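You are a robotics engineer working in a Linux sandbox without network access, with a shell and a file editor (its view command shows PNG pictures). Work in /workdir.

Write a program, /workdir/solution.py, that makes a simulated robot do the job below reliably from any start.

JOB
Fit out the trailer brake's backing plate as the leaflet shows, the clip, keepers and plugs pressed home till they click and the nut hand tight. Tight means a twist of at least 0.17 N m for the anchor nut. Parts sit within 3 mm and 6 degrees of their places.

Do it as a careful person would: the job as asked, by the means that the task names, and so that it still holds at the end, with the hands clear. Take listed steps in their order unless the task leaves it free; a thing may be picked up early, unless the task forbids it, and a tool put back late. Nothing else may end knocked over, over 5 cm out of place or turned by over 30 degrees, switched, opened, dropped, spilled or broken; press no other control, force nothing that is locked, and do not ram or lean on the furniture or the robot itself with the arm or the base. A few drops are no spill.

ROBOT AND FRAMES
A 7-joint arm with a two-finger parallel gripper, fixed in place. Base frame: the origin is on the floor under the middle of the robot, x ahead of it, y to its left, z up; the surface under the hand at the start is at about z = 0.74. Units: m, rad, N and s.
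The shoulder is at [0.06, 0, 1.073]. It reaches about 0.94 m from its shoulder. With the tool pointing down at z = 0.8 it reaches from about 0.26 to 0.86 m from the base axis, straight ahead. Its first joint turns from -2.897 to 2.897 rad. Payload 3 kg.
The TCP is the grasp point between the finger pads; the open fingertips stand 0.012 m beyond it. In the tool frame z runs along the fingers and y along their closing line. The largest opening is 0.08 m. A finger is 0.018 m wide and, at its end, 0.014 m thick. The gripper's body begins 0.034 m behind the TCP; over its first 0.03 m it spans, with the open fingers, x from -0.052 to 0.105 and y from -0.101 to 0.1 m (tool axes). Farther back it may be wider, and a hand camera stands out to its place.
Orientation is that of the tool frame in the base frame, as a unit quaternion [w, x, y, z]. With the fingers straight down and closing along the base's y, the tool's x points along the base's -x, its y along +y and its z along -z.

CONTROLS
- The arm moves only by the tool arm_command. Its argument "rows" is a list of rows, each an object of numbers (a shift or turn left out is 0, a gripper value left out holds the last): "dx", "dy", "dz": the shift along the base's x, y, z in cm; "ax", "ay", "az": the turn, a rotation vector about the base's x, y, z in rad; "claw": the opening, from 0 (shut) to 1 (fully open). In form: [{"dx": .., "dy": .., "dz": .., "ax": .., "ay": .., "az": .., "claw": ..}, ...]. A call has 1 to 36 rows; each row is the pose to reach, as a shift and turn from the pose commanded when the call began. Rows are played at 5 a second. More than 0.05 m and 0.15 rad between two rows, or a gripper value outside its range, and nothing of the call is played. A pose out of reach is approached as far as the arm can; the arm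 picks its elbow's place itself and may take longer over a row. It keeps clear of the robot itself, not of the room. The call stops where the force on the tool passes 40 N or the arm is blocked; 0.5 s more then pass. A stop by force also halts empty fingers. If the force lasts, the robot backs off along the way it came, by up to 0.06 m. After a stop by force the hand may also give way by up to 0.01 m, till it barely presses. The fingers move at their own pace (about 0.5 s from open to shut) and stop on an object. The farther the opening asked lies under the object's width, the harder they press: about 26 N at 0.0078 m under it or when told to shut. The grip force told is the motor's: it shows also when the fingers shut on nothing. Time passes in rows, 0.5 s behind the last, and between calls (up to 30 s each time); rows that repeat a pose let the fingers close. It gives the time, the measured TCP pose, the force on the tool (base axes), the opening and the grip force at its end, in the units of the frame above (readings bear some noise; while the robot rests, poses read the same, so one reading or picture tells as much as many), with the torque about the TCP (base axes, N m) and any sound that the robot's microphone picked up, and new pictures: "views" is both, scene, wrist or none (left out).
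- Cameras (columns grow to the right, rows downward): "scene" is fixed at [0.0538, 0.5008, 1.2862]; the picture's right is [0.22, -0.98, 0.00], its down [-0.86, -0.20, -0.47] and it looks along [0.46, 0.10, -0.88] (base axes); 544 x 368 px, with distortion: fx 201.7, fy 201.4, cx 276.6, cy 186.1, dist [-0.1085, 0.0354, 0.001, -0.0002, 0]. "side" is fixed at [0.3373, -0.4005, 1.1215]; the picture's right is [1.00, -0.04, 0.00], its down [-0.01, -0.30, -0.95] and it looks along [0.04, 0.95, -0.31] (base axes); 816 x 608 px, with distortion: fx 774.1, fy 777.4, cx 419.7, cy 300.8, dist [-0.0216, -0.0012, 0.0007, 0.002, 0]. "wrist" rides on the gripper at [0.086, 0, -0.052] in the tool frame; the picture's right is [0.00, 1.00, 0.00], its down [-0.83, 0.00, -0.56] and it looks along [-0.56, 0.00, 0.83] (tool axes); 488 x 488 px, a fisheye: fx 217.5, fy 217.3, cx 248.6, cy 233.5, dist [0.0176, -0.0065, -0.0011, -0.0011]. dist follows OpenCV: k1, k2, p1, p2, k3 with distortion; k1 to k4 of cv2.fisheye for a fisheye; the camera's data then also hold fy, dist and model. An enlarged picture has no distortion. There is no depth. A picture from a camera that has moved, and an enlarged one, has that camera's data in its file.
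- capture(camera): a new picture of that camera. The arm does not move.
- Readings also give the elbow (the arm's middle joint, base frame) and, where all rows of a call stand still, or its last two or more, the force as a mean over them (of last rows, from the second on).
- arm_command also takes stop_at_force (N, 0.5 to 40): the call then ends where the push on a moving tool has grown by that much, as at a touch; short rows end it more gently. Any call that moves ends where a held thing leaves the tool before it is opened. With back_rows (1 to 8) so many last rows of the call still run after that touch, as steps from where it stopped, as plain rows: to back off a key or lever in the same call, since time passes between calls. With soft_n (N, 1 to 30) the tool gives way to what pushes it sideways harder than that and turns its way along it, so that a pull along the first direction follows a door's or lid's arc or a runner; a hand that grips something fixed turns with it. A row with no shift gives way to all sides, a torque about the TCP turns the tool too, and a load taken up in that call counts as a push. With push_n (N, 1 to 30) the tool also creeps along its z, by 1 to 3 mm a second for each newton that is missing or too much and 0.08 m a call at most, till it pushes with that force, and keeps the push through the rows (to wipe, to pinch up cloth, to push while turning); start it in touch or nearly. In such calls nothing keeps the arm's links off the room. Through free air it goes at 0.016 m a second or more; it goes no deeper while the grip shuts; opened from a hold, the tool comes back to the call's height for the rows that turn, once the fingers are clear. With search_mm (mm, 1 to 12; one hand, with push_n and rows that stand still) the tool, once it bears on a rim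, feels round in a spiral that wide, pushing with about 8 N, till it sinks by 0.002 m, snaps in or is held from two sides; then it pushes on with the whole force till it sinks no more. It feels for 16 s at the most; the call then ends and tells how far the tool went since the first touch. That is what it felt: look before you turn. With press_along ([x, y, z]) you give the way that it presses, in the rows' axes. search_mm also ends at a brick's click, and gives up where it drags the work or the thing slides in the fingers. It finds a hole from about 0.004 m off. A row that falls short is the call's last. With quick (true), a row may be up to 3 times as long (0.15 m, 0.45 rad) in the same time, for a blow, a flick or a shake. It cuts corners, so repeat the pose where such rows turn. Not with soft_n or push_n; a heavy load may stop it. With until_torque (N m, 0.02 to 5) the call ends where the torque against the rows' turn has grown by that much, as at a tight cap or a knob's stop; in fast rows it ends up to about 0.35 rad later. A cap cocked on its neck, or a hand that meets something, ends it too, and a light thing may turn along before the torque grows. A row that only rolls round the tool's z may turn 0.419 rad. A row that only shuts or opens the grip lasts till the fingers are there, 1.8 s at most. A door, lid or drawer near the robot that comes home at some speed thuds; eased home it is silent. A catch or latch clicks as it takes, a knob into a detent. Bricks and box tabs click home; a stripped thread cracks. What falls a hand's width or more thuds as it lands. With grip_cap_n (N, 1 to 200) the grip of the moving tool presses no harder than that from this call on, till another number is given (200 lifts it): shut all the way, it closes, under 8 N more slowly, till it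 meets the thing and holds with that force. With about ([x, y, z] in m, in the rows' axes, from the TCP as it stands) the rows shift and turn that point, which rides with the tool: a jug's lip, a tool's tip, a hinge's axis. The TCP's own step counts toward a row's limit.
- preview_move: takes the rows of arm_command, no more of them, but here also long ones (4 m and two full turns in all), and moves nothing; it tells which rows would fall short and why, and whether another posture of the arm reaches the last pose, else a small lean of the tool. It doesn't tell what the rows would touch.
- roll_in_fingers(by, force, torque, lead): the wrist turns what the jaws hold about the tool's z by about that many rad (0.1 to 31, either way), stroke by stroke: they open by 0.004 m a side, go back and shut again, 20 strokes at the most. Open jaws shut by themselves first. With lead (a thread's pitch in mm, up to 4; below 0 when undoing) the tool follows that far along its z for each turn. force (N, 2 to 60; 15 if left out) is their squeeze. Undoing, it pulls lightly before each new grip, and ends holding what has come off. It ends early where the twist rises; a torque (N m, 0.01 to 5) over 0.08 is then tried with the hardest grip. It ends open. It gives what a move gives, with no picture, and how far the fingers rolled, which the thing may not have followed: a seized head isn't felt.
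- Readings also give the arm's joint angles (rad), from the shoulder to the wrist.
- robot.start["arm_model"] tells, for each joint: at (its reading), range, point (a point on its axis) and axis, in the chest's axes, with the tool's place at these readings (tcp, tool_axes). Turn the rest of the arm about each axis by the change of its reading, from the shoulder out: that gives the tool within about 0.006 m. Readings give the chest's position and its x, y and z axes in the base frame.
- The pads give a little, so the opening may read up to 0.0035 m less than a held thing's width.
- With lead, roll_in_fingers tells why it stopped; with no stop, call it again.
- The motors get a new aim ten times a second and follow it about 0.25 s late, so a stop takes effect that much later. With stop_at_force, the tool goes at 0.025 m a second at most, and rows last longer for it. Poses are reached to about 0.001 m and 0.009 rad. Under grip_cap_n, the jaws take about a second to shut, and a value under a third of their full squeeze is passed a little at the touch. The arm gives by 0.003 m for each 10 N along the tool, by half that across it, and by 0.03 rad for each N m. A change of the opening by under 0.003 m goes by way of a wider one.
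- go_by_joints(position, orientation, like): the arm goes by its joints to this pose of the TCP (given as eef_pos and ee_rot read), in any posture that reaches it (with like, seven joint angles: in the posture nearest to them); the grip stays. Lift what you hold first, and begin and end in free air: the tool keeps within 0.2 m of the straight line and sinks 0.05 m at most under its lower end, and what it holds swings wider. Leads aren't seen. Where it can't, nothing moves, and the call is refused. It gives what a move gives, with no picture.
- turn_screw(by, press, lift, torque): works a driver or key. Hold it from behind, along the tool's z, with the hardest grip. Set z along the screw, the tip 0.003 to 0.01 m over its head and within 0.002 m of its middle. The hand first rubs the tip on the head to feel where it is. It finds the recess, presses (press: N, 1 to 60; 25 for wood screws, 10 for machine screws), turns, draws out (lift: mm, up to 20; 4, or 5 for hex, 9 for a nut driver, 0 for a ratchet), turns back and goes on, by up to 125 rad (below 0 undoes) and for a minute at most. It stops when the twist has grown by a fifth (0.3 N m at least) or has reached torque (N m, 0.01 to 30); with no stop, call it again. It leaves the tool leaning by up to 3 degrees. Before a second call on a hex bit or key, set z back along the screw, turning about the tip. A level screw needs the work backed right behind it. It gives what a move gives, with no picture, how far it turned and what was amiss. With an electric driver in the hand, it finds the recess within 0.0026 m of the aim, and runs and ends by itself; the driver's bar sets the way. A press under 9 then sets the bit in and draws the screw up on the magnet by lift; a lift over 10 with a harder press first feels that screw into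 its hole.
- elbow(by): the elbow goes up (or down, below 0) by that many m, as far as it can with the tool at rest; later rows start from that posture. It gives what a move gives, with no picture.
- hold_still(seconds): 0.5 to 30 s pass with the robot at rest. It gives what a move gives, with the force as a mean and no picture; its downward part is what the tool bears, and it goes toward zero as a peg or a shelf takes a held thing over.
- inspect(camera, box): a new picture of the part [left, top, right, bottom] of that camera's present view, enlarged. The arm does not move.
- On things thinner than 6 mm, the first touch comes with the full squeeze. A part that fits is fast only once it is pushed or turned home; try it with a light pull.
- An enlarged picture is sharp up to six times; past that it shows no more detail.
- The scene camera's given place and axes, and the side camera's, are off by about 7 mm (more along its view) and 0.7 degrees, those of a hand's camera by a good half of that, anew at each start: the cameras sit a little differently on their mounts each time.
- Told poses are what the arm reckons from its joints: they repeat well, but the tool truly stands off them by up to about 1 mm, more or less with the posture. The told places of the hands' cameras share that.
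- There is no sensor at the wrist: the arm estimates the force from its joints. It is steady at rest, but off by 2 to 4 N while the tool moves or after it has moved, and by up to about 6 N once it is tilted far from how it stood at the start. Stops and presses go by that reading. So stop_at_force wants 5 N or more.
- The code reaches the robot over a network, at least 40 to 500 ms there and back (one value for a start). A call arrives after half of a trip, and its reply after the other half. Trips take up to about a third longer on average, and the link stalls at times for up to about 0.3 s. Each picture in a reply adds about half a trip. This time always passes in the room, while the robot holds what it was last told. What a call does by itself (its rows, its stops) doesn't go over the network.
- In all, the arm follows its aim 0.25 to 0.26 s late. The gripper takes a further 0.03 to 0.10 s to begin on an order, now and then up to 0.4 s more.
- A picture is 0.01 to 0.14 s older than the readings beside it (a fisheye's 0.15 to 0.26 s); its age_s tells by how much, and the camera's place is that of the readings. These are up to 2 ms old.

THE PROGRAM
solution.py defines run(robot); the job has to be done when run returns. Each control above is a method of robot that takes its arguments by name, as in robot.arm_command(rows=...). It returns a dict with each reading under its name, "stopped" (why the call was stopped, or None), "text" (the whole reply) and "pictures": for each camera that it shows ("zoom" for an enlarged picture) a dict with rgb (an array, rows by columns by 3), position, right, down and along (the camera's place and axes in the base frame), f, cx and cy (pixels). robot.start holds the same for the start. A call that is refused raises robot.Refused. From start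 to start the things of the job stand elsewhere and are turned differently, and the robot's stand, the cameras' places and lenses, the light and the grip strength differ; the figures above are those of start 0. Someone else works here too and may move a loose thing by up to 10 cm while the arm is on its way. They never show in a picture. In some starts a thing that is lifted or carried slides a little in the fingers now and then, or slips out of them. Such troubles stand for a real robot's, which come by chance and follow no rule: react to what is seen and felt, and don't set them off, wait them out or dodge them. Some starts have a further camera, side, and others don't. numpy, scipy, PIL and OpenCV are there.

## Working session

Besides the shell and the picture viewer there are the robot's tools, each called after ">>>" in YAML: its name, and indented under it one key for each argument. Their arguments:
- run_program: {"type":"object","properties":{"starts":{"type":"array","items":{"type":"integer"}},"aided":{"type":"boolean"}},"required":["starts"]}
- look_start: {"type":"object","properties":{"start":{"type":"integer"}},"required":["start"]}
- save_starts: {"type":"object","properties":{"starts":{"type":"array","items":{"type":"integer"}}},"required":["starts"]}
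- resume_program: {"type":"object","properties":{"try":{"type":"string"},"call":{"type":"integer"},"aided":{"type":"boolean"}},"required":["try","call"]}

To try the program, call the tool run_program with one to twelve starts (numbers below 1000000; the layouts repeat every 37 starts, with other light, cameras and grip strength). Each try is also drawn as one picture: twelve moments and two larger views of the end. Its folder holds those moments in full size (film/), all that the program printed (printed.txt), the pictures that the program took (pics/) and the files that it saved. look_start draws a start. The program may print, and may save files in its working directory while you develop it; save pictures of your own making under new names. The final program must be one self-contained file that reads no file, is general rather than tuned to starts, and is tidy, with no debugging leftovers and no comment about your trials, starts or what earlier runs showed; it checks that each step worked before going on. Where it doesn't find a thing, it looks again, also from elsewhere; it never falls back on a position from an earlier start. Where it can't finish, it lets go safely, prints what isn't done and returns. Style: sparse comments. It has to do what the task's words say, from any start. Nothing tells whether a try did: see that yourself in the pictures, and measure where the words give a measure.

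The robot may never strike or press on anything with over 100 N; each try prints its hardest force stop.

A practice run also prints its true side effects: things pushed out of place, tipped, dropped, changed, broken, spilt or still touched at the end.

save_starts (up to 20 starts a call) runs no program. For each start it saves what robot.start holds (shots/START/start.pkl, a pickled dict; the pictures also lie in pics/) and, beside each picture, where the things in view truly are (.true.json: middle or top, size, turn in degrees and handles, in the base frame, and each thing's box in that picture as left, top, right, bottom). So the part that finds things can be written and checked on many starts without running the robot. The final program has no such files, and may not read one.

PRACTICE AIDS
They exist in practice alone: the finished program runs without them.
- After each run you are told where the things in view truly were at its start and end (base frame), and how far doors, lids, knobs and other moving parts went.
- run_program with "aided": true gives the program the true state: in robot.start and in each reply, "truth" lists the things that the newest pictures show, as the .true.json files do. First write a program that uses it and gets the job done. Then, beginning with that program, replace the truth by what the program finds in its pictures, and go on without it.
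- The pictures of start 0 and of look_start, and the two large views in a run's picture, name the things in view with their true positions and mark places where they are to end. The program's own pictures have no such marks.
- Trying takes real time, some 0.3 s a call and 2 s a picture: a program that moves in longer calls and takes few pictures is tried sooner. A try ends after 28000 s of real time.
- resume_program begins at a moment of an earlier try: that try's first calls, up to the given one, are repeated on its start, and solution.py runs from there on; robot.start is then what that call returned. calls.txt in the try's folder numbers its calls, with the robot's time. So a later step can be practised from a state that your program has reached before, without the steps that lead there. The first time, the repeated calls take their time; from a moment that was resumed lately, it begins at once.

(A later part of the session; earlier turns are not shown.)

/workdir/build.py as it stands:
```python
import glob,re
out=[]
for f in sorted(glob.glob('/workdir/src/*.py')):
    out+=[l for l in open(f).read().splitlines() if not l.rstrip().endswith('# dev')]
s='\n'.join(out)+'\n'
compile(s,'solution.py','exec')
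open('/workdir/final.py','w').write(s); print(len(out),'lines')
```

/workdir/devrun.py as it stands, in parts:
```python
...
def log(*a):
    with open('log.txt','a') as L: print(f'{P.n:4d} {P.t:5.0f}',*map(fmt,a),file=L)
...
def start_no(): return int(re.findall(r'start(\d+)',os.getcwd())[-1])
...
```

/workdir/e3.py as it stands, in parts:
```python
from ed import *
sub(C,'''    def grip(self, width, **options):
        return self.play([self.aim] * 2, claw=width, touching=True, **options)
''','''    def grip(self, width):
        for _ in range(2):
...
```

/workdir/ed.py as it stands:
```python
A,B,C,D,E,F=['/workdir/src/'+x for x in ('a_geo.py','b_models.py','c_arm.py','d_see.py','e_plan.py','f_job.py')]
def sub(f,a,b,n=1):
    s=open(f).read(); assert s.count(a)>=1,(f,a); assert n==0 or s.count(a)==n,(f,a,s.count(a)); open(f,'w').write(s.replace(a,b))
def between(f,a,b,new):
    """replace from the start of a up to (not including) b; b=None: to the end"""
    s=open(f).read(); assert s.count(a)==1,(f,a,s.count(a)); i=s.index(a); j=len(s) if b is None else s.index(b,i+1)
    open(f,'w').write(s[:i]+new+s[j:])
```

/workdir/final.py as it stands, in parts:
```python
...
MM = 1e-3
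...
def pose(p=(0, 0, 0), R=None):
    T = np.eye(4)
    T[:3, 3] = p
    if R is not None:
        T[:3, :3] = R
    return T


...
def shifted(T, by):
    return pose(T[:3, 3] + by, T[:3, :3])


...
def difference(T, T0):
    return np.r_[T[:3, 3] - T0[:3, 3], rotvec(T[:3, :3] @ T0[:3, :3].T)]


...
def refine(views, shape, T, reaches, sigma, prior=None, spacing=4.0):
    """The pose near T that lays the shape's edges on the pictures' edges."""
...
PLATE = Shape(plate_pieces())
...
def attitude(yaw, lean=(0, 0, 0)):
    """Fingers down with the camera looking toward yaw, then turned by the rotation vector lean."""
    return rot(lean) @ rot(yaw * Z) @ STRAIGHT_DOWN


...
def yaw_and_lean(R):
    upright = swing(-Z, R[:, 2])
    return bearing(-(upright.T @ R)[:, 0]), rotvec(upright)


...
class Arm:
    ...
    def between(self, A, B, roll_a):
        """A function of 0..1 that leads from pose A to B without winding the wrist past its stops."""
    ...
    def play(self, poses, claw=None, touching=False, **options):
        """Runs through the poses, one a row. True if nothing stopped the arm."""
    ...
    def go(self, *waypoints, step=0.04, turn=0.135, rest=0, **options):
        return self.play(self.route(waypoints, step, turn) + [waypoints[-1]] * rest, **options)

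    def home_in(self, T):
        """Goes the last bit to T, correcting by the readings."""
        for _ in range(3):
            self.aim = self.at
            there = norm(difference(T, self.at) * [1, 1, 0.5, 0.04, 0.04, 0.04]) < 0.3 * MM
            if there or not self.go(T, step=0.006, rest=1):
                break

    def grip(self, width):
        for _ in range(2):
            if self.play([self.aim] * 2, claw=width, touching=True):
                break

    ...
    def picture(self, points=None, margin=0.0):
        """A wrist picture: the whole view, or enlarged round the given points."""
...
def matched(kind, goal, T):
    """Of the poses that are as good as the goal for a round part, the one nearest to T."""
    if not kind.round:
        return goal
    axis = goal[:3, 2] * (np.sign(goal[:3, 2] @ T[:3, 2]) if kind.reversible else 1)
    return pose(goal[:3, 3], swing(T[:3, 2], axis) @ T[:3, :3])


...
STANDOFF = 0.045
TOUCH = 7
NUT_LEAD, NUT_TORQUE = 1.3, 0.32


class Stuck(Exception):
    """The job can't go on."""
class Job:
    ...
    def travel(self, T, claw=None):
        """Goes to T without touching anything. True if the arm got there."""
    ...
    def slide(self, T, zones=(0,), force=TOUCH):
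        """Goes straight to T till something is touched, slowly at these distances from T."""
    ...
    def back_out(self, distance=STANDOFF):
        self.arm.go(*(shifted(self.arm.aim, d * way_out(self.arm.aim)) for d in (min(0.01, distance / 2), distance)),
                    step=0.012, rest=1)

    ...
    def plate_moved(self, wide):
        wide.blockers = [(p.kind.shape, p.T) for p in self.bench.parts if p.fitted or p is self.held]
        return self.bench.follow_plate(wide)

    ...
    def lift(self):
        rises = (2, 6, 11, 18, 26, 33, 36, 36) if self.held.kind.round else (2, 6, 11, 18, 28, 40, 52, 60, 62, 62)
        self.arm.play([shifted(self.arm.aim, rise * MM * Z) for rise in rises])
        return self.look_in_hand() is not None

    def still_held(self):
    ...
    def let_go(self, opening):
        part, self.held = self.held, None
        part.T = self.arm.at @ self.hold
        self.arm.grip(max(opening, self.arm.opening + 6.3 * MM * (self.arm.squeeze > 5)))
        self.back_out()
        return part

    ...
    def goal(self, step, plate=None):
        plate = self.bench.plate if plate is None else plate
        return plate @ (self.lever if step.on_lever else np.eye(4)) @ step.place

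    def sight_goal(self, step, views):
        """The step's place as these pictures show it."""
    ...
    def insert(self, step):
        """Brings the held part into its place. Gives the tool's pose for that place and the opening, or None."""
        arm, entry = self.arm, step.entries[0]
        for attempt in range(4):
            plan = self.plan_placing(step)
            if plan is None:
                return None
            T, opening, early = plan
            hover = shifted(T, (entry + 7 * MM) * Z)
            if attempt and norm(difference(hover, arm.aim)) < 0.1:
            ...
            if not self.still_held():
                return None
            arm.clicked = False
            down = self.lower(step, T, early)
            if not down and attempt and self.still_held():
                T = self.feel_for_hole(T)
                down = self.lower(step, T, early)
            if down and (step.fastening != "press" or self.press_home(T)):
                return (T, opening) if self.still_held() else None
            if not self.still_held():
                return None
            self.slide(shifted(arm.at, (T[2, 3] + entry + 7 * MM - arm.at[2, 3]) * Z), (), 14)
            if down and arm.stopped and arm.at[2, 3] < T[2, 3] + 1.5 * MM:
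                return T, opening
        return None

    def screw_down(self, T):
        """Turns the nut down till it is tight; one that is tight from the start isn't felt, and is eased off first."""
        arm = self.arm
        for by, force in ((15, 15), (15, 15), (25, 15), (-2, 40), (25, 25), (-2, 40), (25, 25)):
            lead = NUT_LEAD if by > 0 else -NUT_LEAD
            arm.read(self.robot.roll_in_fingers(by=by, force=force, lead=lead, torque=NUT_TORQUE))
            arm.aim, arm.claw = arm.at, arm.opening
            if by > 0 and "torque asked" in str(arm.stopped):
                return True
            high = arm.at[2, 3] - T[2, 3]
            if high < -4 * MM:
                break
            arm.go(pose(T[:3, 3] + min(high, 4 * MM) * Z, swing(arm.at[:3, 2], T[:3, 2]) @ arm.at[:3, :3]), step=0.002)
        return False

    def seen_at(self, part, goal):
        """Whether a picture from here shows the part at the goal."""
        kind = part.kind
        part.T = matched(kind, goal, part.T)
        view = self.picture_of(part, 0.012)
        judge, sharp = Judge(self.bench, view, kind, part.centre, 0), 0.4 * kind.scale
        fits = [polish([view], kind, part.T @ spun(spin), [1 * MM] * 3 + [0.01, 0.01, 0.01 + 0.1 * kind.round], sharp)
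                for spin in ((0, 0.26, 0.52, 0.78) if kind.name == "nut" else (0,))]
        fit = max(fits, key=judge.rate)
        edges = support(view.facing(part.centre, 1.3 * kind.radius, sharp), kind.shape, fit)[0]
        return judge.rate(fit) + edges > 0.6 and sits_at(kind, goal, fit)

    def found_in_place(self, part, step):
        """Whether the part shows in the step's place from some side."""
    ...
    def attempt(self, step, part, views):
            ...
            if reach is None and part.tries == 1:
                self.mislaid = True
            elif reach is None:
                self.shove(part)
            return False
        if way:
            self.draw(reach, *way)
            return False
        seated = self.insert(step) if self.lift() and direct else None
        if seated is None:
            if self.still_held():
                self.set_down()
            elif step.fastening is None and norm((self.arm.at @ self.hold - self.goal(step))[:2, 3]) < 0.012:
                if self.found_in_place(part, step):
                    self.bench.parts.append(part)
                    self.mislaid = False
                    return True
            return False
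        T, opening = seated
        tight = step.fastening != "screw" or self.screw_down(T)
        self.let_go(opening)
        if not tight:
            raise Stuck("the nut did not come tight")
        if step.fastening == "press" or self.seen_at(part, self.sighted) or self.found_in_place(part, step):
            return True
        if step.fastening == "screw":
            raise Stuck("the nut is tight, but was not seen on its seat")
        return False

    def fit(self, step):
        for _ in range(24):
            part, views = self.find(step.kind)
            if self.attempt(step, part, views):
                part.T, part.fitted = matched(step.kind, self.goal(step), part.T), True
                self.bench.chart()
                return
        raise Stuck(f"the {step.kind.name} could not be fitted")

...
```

```bash
cd /workdir
cat > tmp/e.py <<'EOF'
from ed import *
sub(F,"NUT_LEAD, NUT_TORQUE = 1.3, 0.32\n",'''
# The nut's flats force the fingers apart at a twist of their squeeze times a flat's length, about 0.35 N m.
NUT_SQUEEZE, NUT_WIDTH, NUT_LEAD, NUT_GRIP_HEIGHT = 32, 22.2 * MM, 1.5 * MM, 9.5 * MM
NUT_OPENING, STROKE = NUT_WIDTH + 10 * MM, 2 * np.pi / 3
''')
between(F,"    def screw_down(self, T):","    def seen_at(",'''    def screw_down(self):
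        """Turns the nut by its flats, stroke by stroke. True once it is so tight that it forces the fingers apart."""
        arm, at = self.arm, self.sighted[:3, 3] + NUT_GRIP_HEIGHT * Z
        yaw = yaw_and_lean(arm.at[:3, :3])[0]
        first = yaw + np.pi / 3 * round((arm.roll - np.mean(arm.roll_range) + STROKE / 2) / (np.pi / 3))
        for _ in range(30):
            arm.grip(NUT_OPENING)
            if not arm.play([pose(at, attitude(back)) for back in np.linspace(yaw, first, 3)]):
                return False
            arm.grip(0, grip_cap_n=NUT_SQUEEZE)
            narrowest = arm.opening
            seen = [arm.opening]  # dev
            for yaw in np.linspace(first, first - STROKE, 7)[1:]:
                lower = NUT_LEAD * (first - yaw) / (2 * np.pi)
                if arm.opening < NUT_WIDTH - 4 * MM or not arm.play([pose(at - lower * Z, attitude(yaw))]):
                    log("nut lost", arm.opening / MM, arm.stopped)  # dev
                    return False
                seen.append(arm.opening)  # dev
                if arm.opening > narrowest + 1.1 * MM:
                    log("tight", np.array(seen) / MM, arm.squeeze, arm.force, (arm.at[:3, 3] - at) / MM)  # dev
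                    return True
                narrowest = min(narrowest, arm.opening)
            log("stroke", np.array(seen) / MM, arm.squeeze, arm.force, (arm.at[:3, 3] - at) / MM, arm.roll)  # dev
        return False

    def straddle(self, step):
        """Sights the stud anew and brings the open fingers down round it. True if they got there."""
        arm = self.arm
        for _ in range(3):
            T = pose(self.goal(step)[:3, 3] + NUT_GRIP_HEIGHT * Z, attitude(yaw_and_lean(arm.at[:3, :3])[0]))
            if self.travel(shifted(T, STANDOFF * Z), NUT_OPENING):
                wide = arm.picture()
                if not self.plate_moved(wide):
                    self.sighted = self.sight_goal(step, [wide, arm.picture([T[:3, 3]], 0.04)])
                    T = pose(self.sighted[:3, 3] + NUT_GRIP_HEIGHT * Z, T[:3, :3])
                    arm.home_in(shifted(T, 0.025 * Z))
                    self.slide(T)
                    if arm.at[2, 3] < T[2, 3] + 2 * MM:
                        return True
                    self.back_out()
        return False

    def tighten(self, part, step):
        """Tightens the nut that has been set on the stud. False if it has come off."""
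        arm, self.held = self.arm, None
        for again in range(3):
            if again and not self.straddle(step):
                break
            tight = self.screw_down()
            gone = arm.opening < NUT_WIDTH - 4 * MM
            arm.grip(NUT_OPENING)
            self.back_out()
            part.T = matched(part.kind, self.sighted, part.T)
            if tight and (self.seen_at(part, self.sighted) or self.found_in_place(part, step)):
                return True
            if gone and again:
                self.bench.parts.remove(part)
                self.mislaid = True
                return False
        raise Stuck("the nut did not come tight on its seat")

''')
between(F,"        T, opening = seated\n","    def fit(self, step):",'''        if step.fastening == "screw":
            return self.tighten(part, step)
        self.let_go(opening)
        return step.fastening == "press" or self.seen_at(part, self.sighted) or self.found_in_place(part, step)

''')
sub(F,"        seated = self.insert(step) if self.lift() and direct else None\n        if seated is None:","        opening = self.insert(step) if self.lift() and direct else None\n        if opening is None:")
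sub(F,"Gives the tool's pose for that place and the opening, or None.","Gives the opening with which to let go there, or None.")
sub(F,"return (T, opening) if self.still_held() else None","return opening if self.still_held() else None")
sub(F,"                return T, opening\n        return None","                return opening\n        return None")
sub(C,'''    def grip(self, width):
        for _ in range(2):
            if self.play([self.aim] * 2, claw=width, touching=True):''','''    def grip(self, width, **options):
        for _ in range(2):
            if self.play([self.aim] * 2, claw=width, touching=True, **options):''')
EOF
PYTHONPATH=. python3 tmp/e.py && python3 build.py && python3 lint.py | head -5 && awk 'length>120' final.py
cat > tmp/nutx2.py <<'EOF'
import sys; sys.path.insert(0,'/workdir')
import devrun
from devrun import *
def run(robot):
    k=start_no()
    def setup(job):
        if k%4==3:
            # shove the plate once, after the third stroke, to try the second look
            arm=job.arm; grip0=arm.grip; n=[0]
            def grip(width,**o):
                if o:
                    n[0]+=1
                    if n[0]==4:
                        home=arm.aim; grip0(0); arm.go(shifted(home,0.02*home[:3,0]),step=0.003); grip0(0.032); arm.go(shifted(arm.aim,0.04*Z)); arm.go(shifted(home,0.04*Z)); arm.go(shifted(home,0.012*Z),step=0.004); log('SHOVED')
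                grip0(width,**o)
            arm.grip=grip
    def then(job):
        job.arm.__dict__.pop('grip',None)
        p=job.bench.plate; v=job.arm.picture(); v.blockers=[(q.kind.shape,q.T) for q in job.bench.parts if q.fitted]
        log('plate after',difference(refine([v],PLATE,p,(12,8,5,3,2),[0.02,0.02,0.0005,0.0005,0.0005,0.2]),p)/MM)
    play(robot,first=15,setup=setup,then=then)
EOF
cp tmp/nutx2.py solution.py
```

```text
2421 lines
undefined set()
long lines []
[(403, "# Plate frame, in mm: origin in the middle of the plate's face, y toward its TOP mark."), (964, "# Log red over green, log blue over green (both against the plate's grey), and their spread."), (1342, "# One picture tells little of a small part's distance, and parts slide downward rather than sideways."), (1356, '# The round band that the fingers take: its radius and its ends along the axis, in mm.'), (1453, 'dip = max(0, (R @ rot(askew * X))[:, 2] @ outward)  # The inner finger then hangs lower, over the web.'), (1646, 'beyond = floor.copy()  # What the part already leans on or lies under is not in its way.'), (1795, "# The nut's flats force the fingers apart at a twist of their squeeze times a flat's length, about 0.35 N m."), (1894, "# With the plate in the middle of each picture, the camera's roll can't be told from the plate's turn."), (2057, 'part.doubted = True  # Moved, or only hidden from here: the next close look tells.')]
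```

>>> run_program:
  starts: [66,76,77,75]

```text
start 66: the program ran to its end; ended at 386 s after 246 calls; force stops 1, the hardest at 40 N; side effects: none; picture: runs/028_start66/film.png
truly, at the start (base frame, m): curved magnet lever middle [0.435, 0.509, 0.782], turned -45.0 degrees; short green spring middle [0.264, 0.349, 0.751], turned 30.0 degrees; round brake magnet middle [0.218, 0.408, 0.759], turned -130.0 degrees; brown lined brake shoe middle [0.26, 0.63, 0.77], turned -42.0 degrees; grey lined brake shoe middle [0.863, 0.117, 0.767], turned -77.0 degrees; star wheel adjuster middle [0.693, -0.046, 0.763], turned -24.0 degrees; spring seat middle [0.73, 0.302, 0.76], turned -45.0 degrees; red hold down spring middle [0.765, 0.348, 0.748], turned 138.0 degrees; spring seat middle [0.764, 0.269, 0.76], turned -45.0 degrees; red hold down spring middle [0.424, 0.21, 0.76], turned 160.0 degrees; wide anchor washer middle [0.566, 0.134, 0.759], turned -45.0 degrees; white magnet clip middle [0.297, 0.535, 0.756], turned 77.0 degrees; gold spring keeper middle [0.566, 0.062, 0.754], turned 121.0 degrees; rubber blanking plug middle [0.508, 0.081, 0.749], turned 87.0 degrees; gold spring keeper middle [0.872, 0.335, 0.746], turned -97.0 degrees; rubber blanking plug middle [0.486, 0.121, 0.75], turned -43.0 degrees
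truly, at the end (base frame, m): curved magnet lever middle [0.435, 0.509, 0.782], turned -45.0 degrees; short green spring middle [0.264, 0.349, 0.751], turned 30.0 degrees; round brake magnet middle [0.219, 0.408, 0.759], turned -130.0 degrees; brown lined brake shoe middle [0.26, 0.63, 0.77], turned -42.0 degrees; grey lined brake shoe middle [0.863, 0.117, 0.767], turned -77.0 degrees; star wheel adjuster middle [0.693, -0.046, 0.763], turned -24.0 degrees; spring seat middle [0.73, 0.302, 0.76], turned -45.0 degrees; red hold down spring middle [0.765, 0.348, 0.748], turned 138.0 degrees; spring seat middle [0.764, 0.269, 0.76], turned -45.0 degrees; red hold down spring middle [0.424, 0.21, 0.76], turned 160.0 degrees; wide anchor washer middle [0.606, 0.414, 0.785], turned -56.0 degrees; white magnet clip middle [0.297, 0.535, 0.756], turned 77.0 degrees; gold spring keeper middle [0.566, 0.062, 0.754], turned 121.0 degrees; rubber blanking plug middle [0.508, 0.081, 0.749], turned 87.0 degrees; gold spring keeper middle [0.872, 0.335, 0.746], turned -97.0 degrees; rubber blanking plug middle [0.486, 0.121, 0.75], turned -43.0 degrees

start 76: the program ran to its end; ended at 416 s after 260 calls; force stops 0; side effects: none; picture: runs/028_start76/film.png
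truly, at the start (base frame, m): curved magnet lever middle [0.471, 0.473, 0.782], turned -45.0 degrees; short green spring middle [0.286, 0.408, 0.755], turned -43.0 degrees; round brake magnet middle [0.279, 0.603, 0.756], turned 73.0 degrees; brown lined brake shoe middle [0.384, 0.541, 0.769], turned -45.0 degrees; grey lined brake shoe middle [0.796, 0.115, 0.769], turned -45.0 degrees; star wheel adjuster middle [0.916, -0.036, 0.754], turned -138.0 degrees; spring seat middle [0.766, 0.267, 0.76], turned -45.0 degrees; red hold down spring middle [0.674, 0.039, 0.76], turned 52.0 degrees; spring seat middle [0.799, 0.233, 0.76], turned -45.0 degrees; red hold down spring middle [0.68, 0.145, 0.76], turned -43.0 degrees; wide anchor washer middle [0.601, 0.099, 0.759], turned -45.0 degrees; white magnet clip middle [0.332, 0.372, 0.756], turned 180.0 degrees; gold spring keeper middle [0.729, 0.378, 0.746], turned 35.0 degrees; rubber blanking plug middle [0.649, -0.044, 0.749], turned 21.0 degrees; gold spring keeper middle [0.718, 0.216, 0.754], turned 120.0 degrees; rubber blanking plug middle [0.748, -0.076, 0.758], turned -135.0 degrees
truly, at the end (base frame, m): curved magnet lever middle [0.471, 0.473, 0.782], turned -45.0 degrees; short green spring middle [0.286, 0.408, 0.755], turned -43.0 degrees; round brake magnet middle [0.279, 0.603, 0.756], turned 73.0 degrees; brown lined brake shoe middle [0.384, 0.541, 0.769], turned -45.0 degrees; grey lined brake shoe middle [0.796, 0.115, 0.769], turned -45.0 degrees; star wheel adjuster middle [0.916, -0.036, 0.754], turned -138.0 degrees; spring seat middle [0.766, 0.267, 0.76], turned -45.0 degrees; red hold down spring middle [0.674, 0.039, 0.76], turned 52.0 degrees; spring seat middle [0.799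, 0.233, 0.76], turned -45.0 degrees; red hold down spring middle [0.68, 0.145, 0.76], turned -43.0 degrees; wide anchor washer middle [0.642, 0.38, 0.785], turned -22.0 degrees; white magnet clip middle [0.332, 0.372, 0.756], turned 180.0 degrees; gold spring keeper middle [0.729, 0.378, 0.746], turned 35.0 degrees; rubber blanking plug middle [0.649, -0.044, 0.749], turned 21.0 degrees; gold spring keeper middle [0.718, 0.216, 0.754], turned 120.0 degrees; rubber blanking plug middle [0.748, -0.076, 0.758], turned -135.0 degrees

start 77: the program ran to its end; ended at 384 s after 244 calls; force stops 0; side effects: none; picture: runs/028_start77/film.png
truly, at the start (base frame, m): curved magnet lever middle [0.4, 0.473, 0.782], turned -45.0 degrees; short green spring middle [0.471, 0.54, 0.755], turned 43.0 degrees; round brake magnet middle [0.24, 0.331, 0.759], turned -152.0 degrees; brown lined brake shoe middle [0.251, 0.615, 0.766], turned -128.0 degrees; grey lined brake shoe middle [0.725, 0.115, 0.769], turned -45.0 degrees; star wheel adjuster middle [0.624, -0.046, 0.763], turned -160.0 degrees; spring seat middle [0.695, 0.267, 0.76], turned -45.0 degrees; red hold down spring middle [0.549, 0.009, 0.76], turned -133.0 degrees; spring seat middle [0.728, 0.233, 0.76], turned -45.0 degrees; red hold down spring middle [0.576, 0.486, 0.751], turned -63.0 degrees; wide anchor washer middle [0.53, 0.099, 0.759], turned -45.0 degrees; white magnet clip middle [0.169, 0.354, 0.747], turned -20.0 degrees; gold spring keeper middle [0.473, 0.083, 0.754], turned -147.0 degrees; rubber blanking plug middle [0.684, 0.363, 0.749], turned -175.0 degrees; gold spring keeper middle [0.778, 0.004, 0.746], turned 173.0 degrees; rubber blanking plug middle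 [0.383, 0.12, 0.749], turned -13.0 degrees
truly, at the end (base frame, m): curved magnet lever middle [0.4, 0.473, 0.782], turned -45.0 degrees; short green spring middle [0.471, 0.54, 0.755], turned 43.0 degrees; round brake magnet middle [0.24, 0.331, 0.759], turned -152.0 degrees; brown lined brake shoe middle [0.251, 0.615, 0.766], turned -128.0 degrees; grey lined brake shoe middle [0.725, 0.115, 0.769], turned -45.0 degrees; star wheel adjuster middle [0.624, -0.046, 0.763], turned -160.0 degrees; spring seat middle [0.695, 0.267, 0.76], turned -45.0 degrees; red hold down spring middle [0.549, 0.009, 0.76], turned -133.0 degrees; spring seat middle [0.728, 0.233, 0.76], turned -45.0 degrees; red hold down spring middle [0.576, 0.486, 0.751], turned -63.0 degrees; wide anchor washer middle [0.57, 0.379, 0.785], turned -90.0 degrees; white magnet clip middle [0.169, 0.354, 0.747], turned -20.0 degrees; gold spring keeper middle [0.473, 0.083, 0.754], turned -147.0 degrees; rubber blanking plug middle [0.684, 0.363, 0.749], turned -175.0 degrees; gold spring keeper middle [0.778, 0.004, 0.746], turned 173.0 degrees; rubber blanking plug middle [0.383, 0.12, 0.749], turned -13.0 degrees

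start 75: the program ran to its end; ended at 42 s after 34 calls; force stops 0; side effects: none; picture: runs/028_start75/film.png
truly, at the start (base frame, m): curved magnet lever middle [0.506, 0.509, 0.782], turned -45.0 degrees; short green spring middle [0.598, 0.577, 0.746], turned -60.0 degrees; round brake magnet middle [0.38, 0.315, 0.759], turned 145.0 degrees; brown lined brake shoe middle [0.33, 0.614, 0.768], turned -16.0 degrees; grey lined brake shoe middle [0.908, 0.111, 0.769], turned 97.0 degrees; star wheel adjuster middle [0.753, -0.043, 0.763], turned -132.0 degrees; spring seat middle [0.801, 0.302, 0.76], turned -45.0 degrees; red hold down spring middle [0.676, 0.107, 0.76], turned -1.0 degrees; spring seat middle [0.834, 0.269, 0.76], turned -45.0 degrees; red hold down spring middle [0.701, 0.142, 0.76], turned -155.0 degrees; wide anchor washer middle [0.636, 0.134, 0.759], turned -45.0 degrees; white magnet clip middle [0.554, 0.165, 0.756], turned -141.0 degrees; gold spring keeper middle [0.839, -0.028, 0.745], turned -18.0 degrees; rubber blanking plug middle [0.521, 0.136, 0.749], turned -107.0 degrees; gold spring keeper middle [0.762, 0.214, 0.754], turned -157.0 degrees; rubber blanking plug middle [0.739, 0.045, 0.758], turned -25.0 degrees
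truly, at the end (base frame, m): curved magnet lever middle [0.506, 0.509, 0.782], turned -45.0 degrees; short green spring middle [0.598, 0.577, 0.746], turned -60.0 degrees; round brake magnet middle [0.38, 0.315, 0.759], turned 145.0 degrees; brown lined brake shoe middle [0.33, 0.614, 0.768], turned -16.0 degrees; grey lined brake shoe middle [0.908, 0.111, 0.769], turned 97.0 degrees; star wheel adjuster middle [0.753, -0.043, 0.763], turned -132.0 degrees; spring seat middle [0.801, 0.302, 0.76], turned -45.0 degrees; red hold down spring middle [0.676, 0.107, 0.76], turned -1.0 degrees; spring seat middle [0.834, 0.269, 0.76], turned -45.0 degrees; red hold down spring middle [0.701, 0.142, 0.76], turned -155.0 degrees; wide anchor washer middle [0.636, 0.134, 0.759], turned -45.0 degrees; white magnet clip middle [0.554, 0.165, 0.756], turned -141.0 degrees; gold spring keeper middle [0.839, -0.028, 0.745], turned -18.0 degrees; rubber blanking plug middle [0.521, 0.136, 0.749], turned -107.0 degrees; gold spring keeper middle [0.762, 0.214, 0.754], turned -157.0 degrees; rubber blanking plug middle [0.739, 0.045, 0.758], turned -25.0 degrees
4, in play
    save(job,k); log('=====',k,step.kind.name,'cpu',time.process_time())
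    ~~~~^^^^^^^
  File "/workdir/devrun.py", line 56, in save
    with open(f'state/{k:02d}.pkl','wb') as f: Pk(f).dump(dict(n=P.n,plate=b.plate,leaflet=b.leaflet,parts=b.parts,lever=job.lever,arm={a:v for a,v in vars(job.arm).items() if a!='robot'}))
                                               ~~~~~~~~~~^^^^^^^^^^^^^^^^^^^^^^^^^^^^^^^^^^^^^^^^^^^^^^^^^^^^^^^^^^^^^^^^^^^^^^^^^^^^^^^^^^^^^^^^^^^^^^^^^^^^^^^^^^^^^^^^^^^^^^^^^^^^^^^^^^^^
AttributeError: Can't get local object 'run.<locals>.setup.<locals>.grip'
```

```bash
cd /workdir && for s in 66 76 77; do echo "== $s"; grep -A70 "=== 16" runs/028_start$s/log.txt | grep -A40 inserted | cut -c1-170; done; grep "passed" runs/028_start66/calls.log | cut -c1-300
```

```text
== 66
  73   114 inserted [0.6 -0.2 9.5 1.5 3.6 -1.6] stopped in row 9: the force on the tool changed by as much as was asked; the commanded pose now lies on the row's line, as
  82   126 stroke [21.6 21.6 21.6 21.6 21.6 21.6 21.6] 25.90 [0.3 0.3 0.3] [-0.2 0.3 -0.6] -0.09
  91   140 stroke [21.6 21.6 21.6 21.6 21.6 21.6 21.6] 25.90 [0.8 0.0 -0.1] [-0.4 0.2 -0.4] -0.09
 100   154 stroke [21.6 21.6 21.6 21.6 21.6 21.6 21.6] 26.40 [-0.1 0.1 2.7] [0.1 0.4 -0.4] -0.08
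 109   168 stroke [21.6 21.6 21.6 21.6 21.6 21.6 21.6] 26.00 [1.0 1.2 -0.2] [0.2 0.5 -0.6] -0.09
 118   183 stroke [21.6 21.6 21.6 21.6 21.6 21.6 21.6] 25.80 [0.3 2.5 0.8] [-0.3 -0.0 -0.8] -0.09
 127   197 stroke [21.6 21.6 21.6 21.6 21.6 21.6 21.6] 26.10 [3.1 2.9 2.1] [0.2 0.4 -0.6] -0.09
 136   211 stroke [21.6 21.6 21.6 21.6 21.6 21.6 21.6] 26.00 [0.2 0.2 -0.6] [0.0 0.4 -0.9] -0.09
 145   226 stroke [21.6 21.6 21.6 21.6 21.6 21.6 21.6] 26.20 [0.4 0.3 0.9] [-0.2 0.2 -1.0] -0.09
 154   240 stroke [21.6 21.6 21.6 21.6 21.6 21.6 21.6] 25.90 [0.6 1.4 0.5] [-0.1 -0.0 -1.0] -0.09
 163   254 stroke [21.6 21.6 21.6 21.6 21.6 21.6 21.6] 25.30 [1.9 3.6 0.6] [0.4 0.5 -1.2] -0.10
 172   268 stroke [21.6 21.6 21.6 21.6 21.6 21.6 21.6] 26.10 [-0.6 1.0 -0.3] [0.0 0.4 -1.2] -0.10
 181   283 stroke [21.6 21.6 21.6 21.6 21.6 21.6 21.6] 26.10 [-1.1 0.5 1.5] [0.1 0.4 -1.2] -0.09
 190   297 stroke [21.6 21.6 21.6 21.6 21.6 21.6 21.6] 25.80 [-0.7 0.4 3.3] [-0.1 0.3 -1.1] -0.09
 199   311 stroke [21.6 21.6 21.6 21.6 21.6 21.6 21.6] 25.70 [0.2 1.2 3.0] [0.1 0.4 -1.1] -0.09
 208   325 stroke [21.6 21.6 21.6 21.6 21.6 21.6 21.6] 26.00 [1.5 2.9 2.3] [0.2 0.4 -1.1] -0.09
 217   340 stroke [21.6 21.6 21.6 21.6 21.6 21.6 21.6] 25.50 [1.3 -0.5 4.0] [-0.1 0.2 -1.1] -0.08
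 227   355 stroke [21.6 21.6 21.6 21.6 21.6 21.6 21.6] 25.40 [-4.8 -1.0 1.5] [-0.6 -0.2 -0.2] -0.07
 236   369 stroke [21.6 21.6 21.6 21.6 21.6 21.6 21.6] 26.20 [-3.0 -2.0 0.3] [-0.4 -0.2 -0.9] -0.07
 241   380 tight [21.6 21.6 24.0] 27.40 [2.0 1.9 0.5] [0.1 0.2 -0.1]
 244   383 check 0.22 0.71 [-0.7 0.4 0.8 0.3 -0.5 700.2]
 245   383 plate after [0.1 -0.0 -0.1 -0.0 -0.0 -0.1]
 245   383 done
== 76
  88   151 inserted [-0.1 0.1 8.7 3.6 -2.1 4.3] stopped in row 10: the force on the tool changed by as much as was asked; the commanded pose now lies on the row's line, a
  97   164 stroke [21.6 21.6 21.6 21.6 21.6 21.6 21.6] 31.90 [-4.0 -1.0 0.7] [-0.6 -0.1 -0.2] 0.06
 106   177 stroke [21.6 21.6 21.6 21.6 21.6 21.6 21.6] 32.00 [-1.0 -0.9 -0.8] [-0.3 -0.0 -0.8] 0.07
 115   191 stroke [21.6 21.6 21.6 21.6 21.6 21.6 21.6] 32.10 [-0.5 -0.8 2.4] [0.1 0.1 -0.4] 0.07
 124   204 stroke [21.6 21.6 21.6 21.6 21.6 21.6 21.6] 32.30 [-0.2 -0.8 0.9] [-0.4 0.1 -0.8] 0.07
 133   218 stroke [21.6 21.6 21.6 21.6 21.6 21.6 21.6] 32.40 [-2.7 -1.6 0.7] [-0.5 0.1 -0.9] 0.07
 142   233 stroke [21.6 21.6 21.6 21.6 21.6 21.6 21.6] 32.50 [-0.7 -2.0 -0.5] [0.0 -0.2 -1.6] 0.07
 151   248 stroke [21.6 21.6 21.6 21.6 21.6 21.6 21.6] 32.00 [-3.6 -1.6 3.9] [-0.5 -0.4 -0.7] 0.05
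 160   262 stroke [21.6 21.6 21.6 21.6 21.6 21.6 21.6] 31.60 [-2.1 -0.2 1.1] [-0.6 -0.3 -0.9] 0.06
 169   275 stroke [21.6 21.6 21.6 21.6 21.6 21.6 21.6] 31.90 [-0.5 -1.0 1.2] [-0.5 -0.1 -1.2] 0.06
 178   289 stroke [21.6 21.6 21.6 21.6 21.6 21.6 21.6] 32.60 [-4.5 -1.8 4.6] [-0.6 -0.2 -1.1] 0.07
 187   303 stroke [21.6 21.6 21.6 21.6 21.6 21.6 21.6] 32.30 [-3.1 -1.4 1.5] [-0.5 -0.0 -1.9] 0.08
 196   317 stroke [21.6 21.6 21.6 21.6 21.6 21.6 21.6] 31.60 [-4.2 -1.9 1.1] [-0.6 -0.3 -1.6] 0.08
 205   331 stroke [21.6 21.6 21.6 21.6 21.6 21.6 21.6] 31.90 [-0.9 -1.6 2.5] [-0.4 -0.2 -1.5] 0.07
 214   344 stroke [21.6 21.6 21.6 21.6 21.6 21.6 21.6] 32.30 [-0.7 0.5 1.8] [-0.4 -0.1 -1.7] 0.07
 223   358 stroke [21.6 21.6 21.6 21.6 21.6 21.6 21.6] 32.40 [-4.4 -2.5 3.1] [-0.5 -0.4 -1.4] 0.07
 232   372 stroke [21.6 21.6 21.6 21.6 21.6 21.6 21.6] 31.90 [-2.2 -1.8 0.9] [0.2 -0.0 -2.2] 0.08
 241   386 stroke [21.6 21.6 21.6 21.6 21.6 21.6 21.6] 32.00 [-0.1 -0.5 0.7] [0.1 -0.0 -2.1] 0.07
 250   400 stroke [21.6 21.6 21.6 21.6 21.6 21.6 21.6] 31.90 [0.7 -1.2 1.4] [0.0 -0.0 -2.4] 0.07
 255   409 tight [21.6 21.6 23.6] 35.90 [1.0 -0.1 0.7] [0.1 -0.0 -1.9]
 258   413 check 0.24 0.71 [0.0 0.5 0.6 0.6 -0.9 618.1]
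 259   413 plate after [0.5 -0.5 -0.1 -0.0 0.0 -2.1]
 259   413 done
== 77
  73   120 inserted [0.2 1.1 9.0 3.4 1.0 1.0] stopped in row 10: the force on the tool changed by as much as was asked; the commanded pose now lies on the row's line, as 
  82   133 stroke [21.6 21.6 21.6 21.6 21.6 21.6 21.6] 27.80 [-0.4 -1.4 -0.5] [0.1 -0.1 -0.2] 0.16
  91   147 stroke [21.6 21.6 21.6 21.6 21.6 21.6 21.6] 27.80 [-2.3 -0.8 -0.9] [-0.6 -0.4 -0.3] 0.17
 100   161 stroke [21.6 21.6 21.6 21.6 21.6 21.6 21.6] 28.00 [-2.1 -0.7 -1.2] [-0.7 -0.4 -0.9] 0.16
 109   175 stroke [21.6 21.6 21.6 21.6 21.6 21.6 21.6] 27.20 [-4.2 -1.3 -1.6] [-0.7 -0.6 -0.8] 0.15
 118   189 stroke [21.6 21.6 21.6 21.6 21.6 21.6 21.6] 27.80 [-0.5 -2.2 1.5] [-0.0 -0.5 -0.7] 0.16
 127   202 stroke [21.6 21.6 21.6 21.6 21.6 21.6 21.6] 27.70 [-2.6 -1.9 1.9] [-0.4 -0.5 -0.2] 0.16
 136   217 stroke [21.6 21.6 21.6 21.6 21.6 21.6 21.6] 28.20 [0.1 -1.1 -2.4] [-0.2 -0.3 -1.1] 0.17
 145   231 stroke [21.6 21.6 21.6 21.6 21.6 21.6 21.6] 27.60 [0.3 -2.8 2.2] [-0.4 -0.4 -0.6] 0.16
 154   245 stroke [21.6 21.6 21.6 21.6 21.6 21.6 21.6] 27.80 [1.4 -1.8 -2.2] [-0.5 -0.4 -1.4] 0.17
 163   258 stroke [21.6 21.6 21.6 21.6 21.6 21.6 21.6] 27.60 [0.0 -1.2 -1.7] [-0.1 -0.5 -1.6] 0.16
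 172   272 stroke [21.6 21.6 21.6 21.6 21.6 21.6 21.6] 27.70 [-2.6 -1.4 -0.6] [-0.6 -0.5 -1.6] 0.15
 181   286 stroke [21.6 21.6 21.6 21.6 21.6 21.6 21.6] 28.40 [-0.7 -0.7 3.0] [-0.2 -0.5 -1.3] 0.16
 190   300 stroke [21.6 21.6 21.6 21.6 21.6 21.6 21.6] 27.30 [1.0 -1.9 -1.3] [-0.5 -0.5 -2.1] 0.17
 199   314 stroke [21.6 21.6 21.6 21.6 21.6 21.6 21.6] 28.20 [0.4 -0.6 -2.6] [-0.5 -0.5 -2.0] 0.15
 208   328 stroke [21.6 21.6 21.6 21.6 21.6 21.6 21.6] 28.00 [1.4 -0.8 -1.3] [0.2 -0.4 -2.2] 0.16
 217   342 stroke [21.6 21.6 21.6 21.6 21.6 21.6 21.6] 27.90 [-1.5 -0.7 -1.7] [-0.1 -0.6 -2.0] 0.17
 226   356 stroke [21.6 21.6 21.6 21.6 21.6 21.6 21.6] 27.70 [-1.7 0.0 -2.7] [-0.3 -0.6 -1.8] 0.16
 235   370 stroke [21.6 21.6 21.6 21.6 21.6 21.6 21.6] 27.70 [2.4 0.6 -3.1] [-0.0 -0.5 -1.8] 0.15
 239   377 tight [21.6 23.3] 27.40 [-0.5 -1.2 -1.0] [-0.1 -0.4 -1.7]
 242   380 check 0.24 0.71 [-0.5 0.2 0.5 0.4 0.5 -119.9]
 243   380 plate after [0.4 -0.1 0.1 -0.0 -0.0 0.7]
 243   380 done
218 340.50 arm_command {'rows': 2} [605.4 415.2 799.8] [1.4 1.1 -0.9] 0.0266 0.0 [0.82, 0.79, -0.19, 1.63, 0.21, 0.74, -0.08] ['cmd', '[0.0 0.0 0.0]', 'err', '[-0.5 -0.2 0.1]', 'stopped in row 1: the force on the tool passed its limit at 40 N (the readings are from after the stop); the commanded pos
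```

```bash
cd /workdir && ls && wc -l src/*.py && cat tmp/nutx2.py && cat devrun.py
```

```text
__pycache__
all.txt
ba.py
base.py
build.py
data0.pkl
dev.py
devrun.py
e1.py
e2.py
e3.py
ed.py
final.py
fitbig.py
fitplate.py
fitplate2.py
fitplate3.py
fitsmall.py
lint.py
lst.py
mont.py
pfit.py
pics
pm.py
runs
shots
show.py
solution.py
src
start0
stub.py
summ.py
t1.py
t10.py
t11.py
t12.py
t13.py
t14.py
t15.py
t16.py
t17.py
t18.py
t19.py
t2.py
t20.py
t21.py
t22.py
t23.py
t24.py
t25.py
t26.py
t27.py
t28.py
t29.py
t3.py
t30.py
t31.py
t32.py
t33.py
t4.py
t5.py
t6.py
t7.py
t8.py
t9.py
tcal.py
tmp
x0.npy
x0b.npy
   399 src/a_geo.py
   172 src/b_models.py
   202 src/c_arm.py
   576 src/d_see.py
   422 src/e_plan.py
   693 src/f_job.py
  2464 total
import sys; sys.path.insert(0,'/workdir')
import devrun
from devrun import *
def run(robot):
    k=start_no()
    def setup(job):
        if k%4==3:
            # shove the plate once, after the third stroke, to try the second look
            arm=job.arm; grip0=arm.grip; n=[0]
            def grip(width,**o):
                if o:
                    n[0]+=1
                    if n[0]==4:
                        home=arm.aim; grip0(0); arm.go(shifted(home,0.02*home[:3,0]),step=0.003); grip0(0.032); arm.go(shifted(arm.aim,0.04*Z)); arm.go(shifted(home,0.04*Z)); arm.go(shifted(home,0.012*Z),step=0.004); log('SHOVED')
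                grip0(width,**o)
            arm.grip=grip
    def then(job):
        job.arm.__dict__.pop('grip',None)
        p=job.bench.plate; v=job.arm.picture(); v.blockers=[(q.kind.shape,q.T) for q in job.bench.parts if q.fitted]
        log('plate after',difference(refine([v],PLATE,p,(12,8,5,3,2),[0.02,0.02,0.0005,0.0005,0.0005,0.2]),p)/MM)
    play(robot,first=15,setup=setup,then=then)
import sys,os,pickle,time,traceback,copy,io
sys.path.insert(0,'/workdir')
from dev import S,np
import sol
from sol import *
cv2.setNumThreads(1)
def fmt(x):
    if isinstance(x,np.ndarray): return '['+' '.join('%.1f'%v for v in x.ravel())+']'
    if isinstance(x,(float,np.floating)): return '%.2f'%x
    return str(x).replace('np.float64','')
class P:
    n=0; t=0; p=np.zeros(3); truth={}
    def __init__(s,robot): s.r=robot; s.start=robot.start; s.Refused=robot.Refused
    def __getattr__(s,name):
        f=getattr(s.r,name)
        def call(**k):
            o=f(**k); P.n+=1; P.t=o.get('time',P.t)
            for t in (o.get('truth') or []): P.truth[t['name'],tuple(np.round(t.get('centre',[0]),2))]=t
            with open('calls.log','a') as L:
                k2={a:(len(b) if a=='rows' else b) for a,b in k.items() if a!='box'}
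                extra=[l for l in o['text'].splitlines() if not l.startswith(('time','eef_pos','ee_rot','force','wrist_torque','opening','grip_force','joint','elbow','chest'))]
                if 'rows' in k:
                    r=k['rows'][-1]; c=np.array([r['dx'],r['dy'],r['dz']])*10; extra=['cmd',fmt(c),'err',fmt((np.array(o['eef_pos'])-P.p)*1e3-c)]+[e[:200] for e in extra if not e.startswith(('mean','hardest','stops so'))]
                P.p=np.array(o['eef_pos']) if 'eef_pos' in o else P.p
                print(P.n,fmt(P.t),name,k2,*( [fmt(np.array(o['eef_pos'])*1e3),fmt(np.array(o['force'])),o['opening'],o['grip_force'],np.round(o['joint angles'],2).tolist(),extra] if name not in('inspect','capture') else []),file=L)
            return o
        return call
def log(*a):
    with open('log.txt','a') as L: print(f'{P.n:4d} {P.t:5.0f}',*map(fmt,a),file=L)
class Pk(pickle.Pickler):
    def persistent_id(s,o):
        if isinstance(o,Kind): return ('k',o.name)
        if isinstance(o,Shape):
            for n,k in KINDS.items():
                if k.shape is o: return ('s',n)
            for n in ('PLATE','PLATE_FITTINGS','LEAFLET'):
                if getattr(sol,n) is o: return ('g',n)
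        if isinstance(o,P): return ('r','')
class Up(pickle.Unpickler):
    robot=None
    def persistent_load(s,i): return {'k':lambda n:KINDS[n],'s':lambda n:KINDS[n].shape,'g':lambda n:getattr(sol,n),'r':lambda n:s.robot}[i[0]](i[1])
def slim(v):
    v=copy.copy(v); v.blurred={}; v.covered=None; return v
def keep(tag,views,job,*a):
    os.makedirs('keep',exist_ok=True)
    with open(f'keep/{P.n:04d}_{tag.replace(" ","")}.pkl','wb') as f: Pk(f).dump(dict(tag=tag,views=[slim(v) for v in views],plate=job.bench.plate,leaflet=job.bench.leaflet,parts=job.bench.parts,hold=job.hold,width=job.width,lever=job.lever,opening=job.arm.opening,a=a))
def load(f,robot=None):
    u=Up(open(f,'rb')); u.robot=robot; return u.load()
def tilt_of(T): return round(float(np.degrees(angle_between(T[:3,2],Z))),1)
def log_stock(b):
    log('stock',len(b.parts),'; '.join(f"{p.kind.name} {fmt(b.local(p.centre)[:2]*1e3)} {tilt_of(p.T):.0f} q{p.quality:.2f}" for p in b.parts if not p.fitted))
sol.log,sol.keep,sol.tilt_of,sol.log_stock=log,keep,tilt_of,log_stock
def save(job,k):
    os.makedirs('state',exist_ok=True)
    b=job.bench
    with open(f'state/{k:02d}.pkl','wb') as f: Pk(f).dump(dict(n=P.n,plate=b.plate,leaflet=b.leaflet,parts=b.parts,lever=job.lever,arm={a:v for a,v in vars(job.arm).items() if a!='robot'}))
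def play(robot,resume=None,first=0,last=17,only=None,then=None,setup=None):
    robot=P(robot)
    if resume: robot.start=dict(pickle.load(open('/workdir/shots/0/start.pkl','rb')),**{k:v for k,v in robot.start.items() if k!='pictures'})
    if resume: robot.start['pictures']=pickle.load(open(resume+'/start.pkl','rb'))
    pickle.dump(robot.start['pictures'],open('start.pkl','wb'))
    job=Job(robot)
    try:
        if resume:
            d=load(f'{resume}/state/{first:02d}.pkl'); P.n=d['n']
            vars(job.arm).update(d['arm']); job.bench=Bench(d['plate']); job.bench.parts=d['parts']; job.lever=d['lever']
            job.bench.leaflet=d['leaflet']; job.bench.chart()
            job.planner=Planner(job.arm,job.bench)
            if job.lever is None: job.lever=np.eye(4)
        else: job.get_bearings()
        if setup: setup(job)
        for k,step in enumerate(STEPS):
            if k<first or k>=last or (only and k not in only): continue
            save(job,k); log('=====',k,step.kind.name,'cpu',time.process_time())
            job.fit(step)
        if then: then(job)
        save(job,last); log('done'); job.withdraw()
    except Exception: log(traceback.format_exc()); print(traceback.format_exc()[-600:])
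from dev import NAMES
import re
def start_no(): return int(re.findall(r'start(\d+)',os.getcwd())[-1])
def stress(job,steps,seed,inject=True,rmax=0.145):
    """drop the part of each of these steps once on its way, over the plate"""
    rng=np.random.default_rng(seed); arm=job.arm; st=dict(on=False,truth=[]); fit0,travel0,read0,search0=job.fit,job.travel,arm.read,job.search_plate
    def travel(T,claw=None):
        if not(st['on'] and job.held and job.bench.on_plate(T[:3,3])): return travel0(T,claw)
        play0=arm.play
        def play(poses,**k):
            poses=[T for A,B in zip([arm.aim]+poses,poses) for T in short_steps(A,B)]
            ok=[i for i,Q in enumerate(poses[:-3]) if norm(job.bench.local(Q[:3,3])[:2])<rmax and norm(Q[:2,3]-poses[-1][:2,3])>0.02]
            if not ok: return play0(poses,**k)
            i=int(rng.choice(ok)); st['on']=False
            if i>20: play0(poses[:i-10]); poses=poses[i-10:]; i=10
            rows=[dict(zip(("dx","dy","dz","ax","ay","az"),(difference(Q,arm.aim)*[100,100,100,1,1,1]).tolist()),claw=(job.width+0.006)/0.08 if j>=i else 0) for j,Q in enumerate(poses[:i+3])]
            log('DROP',job.held.kind.name,job.bench.local(poses[i][:3,3])/MM)
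            arm.read(job.robot.arm_command(rows=rows)); arm.aim=arm.at; arm.grip(0); arm.stopped='left the tool'; return False
        arm.play=play
        try: return travel0(T,claw)
        finally: del arm.play
    def search(kind):
        search0(kind)
    def truth_of(kind):
        b=job.bench; out=[]
        for t in P.truth.values():
            if NAMES.get(t['name'])==kind.name: out.append((np.array(t['centre']),t['tilt'],t['yaw']))
        return out
    survey0=job.survey
    def survey(kind):
        P.truth={}; survey0(kind); b=job.bench
        for c,tilt,yaw in truth_of(kind):
            near=[p for p in b.parts if p.kind is kind and norm(p.centre-c)<(0.008 if kind.round else 0.035)]
            if near and near[0].fitted: continue
            log('TRUTH',kind.name,b.local(c)/MM,tilt,yaw,'seen' if near else 'MISSED')
            if not near and inject:
                b.parts=[p for p in b.parts if p.fitted or p.kind is not kind or any(norm(p.centre-c2)<0.008 for c2,_,_ in truth_of(kind))]
                b.parts.append(Part(kind,pose(c-kind.middle)))
    def fit(step):
        st['on']=STEPS.index(step) in steps
        try: fit0(step)
        except Stuck as e:
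            log('STUCK',e)
            if job.still_held(): job.set_down()
            if STEPS.index(step) in (0,4,5): raise
    job.travel,job.fit,job.survey=travel,fit,survey
def bench_of(d):
    b=Bench(d['plate']); b.parts=d['parts']; b.leaflet=d['leaflet']; b.chart()
    for p in b.parts: p.doubted=False
    return b
```

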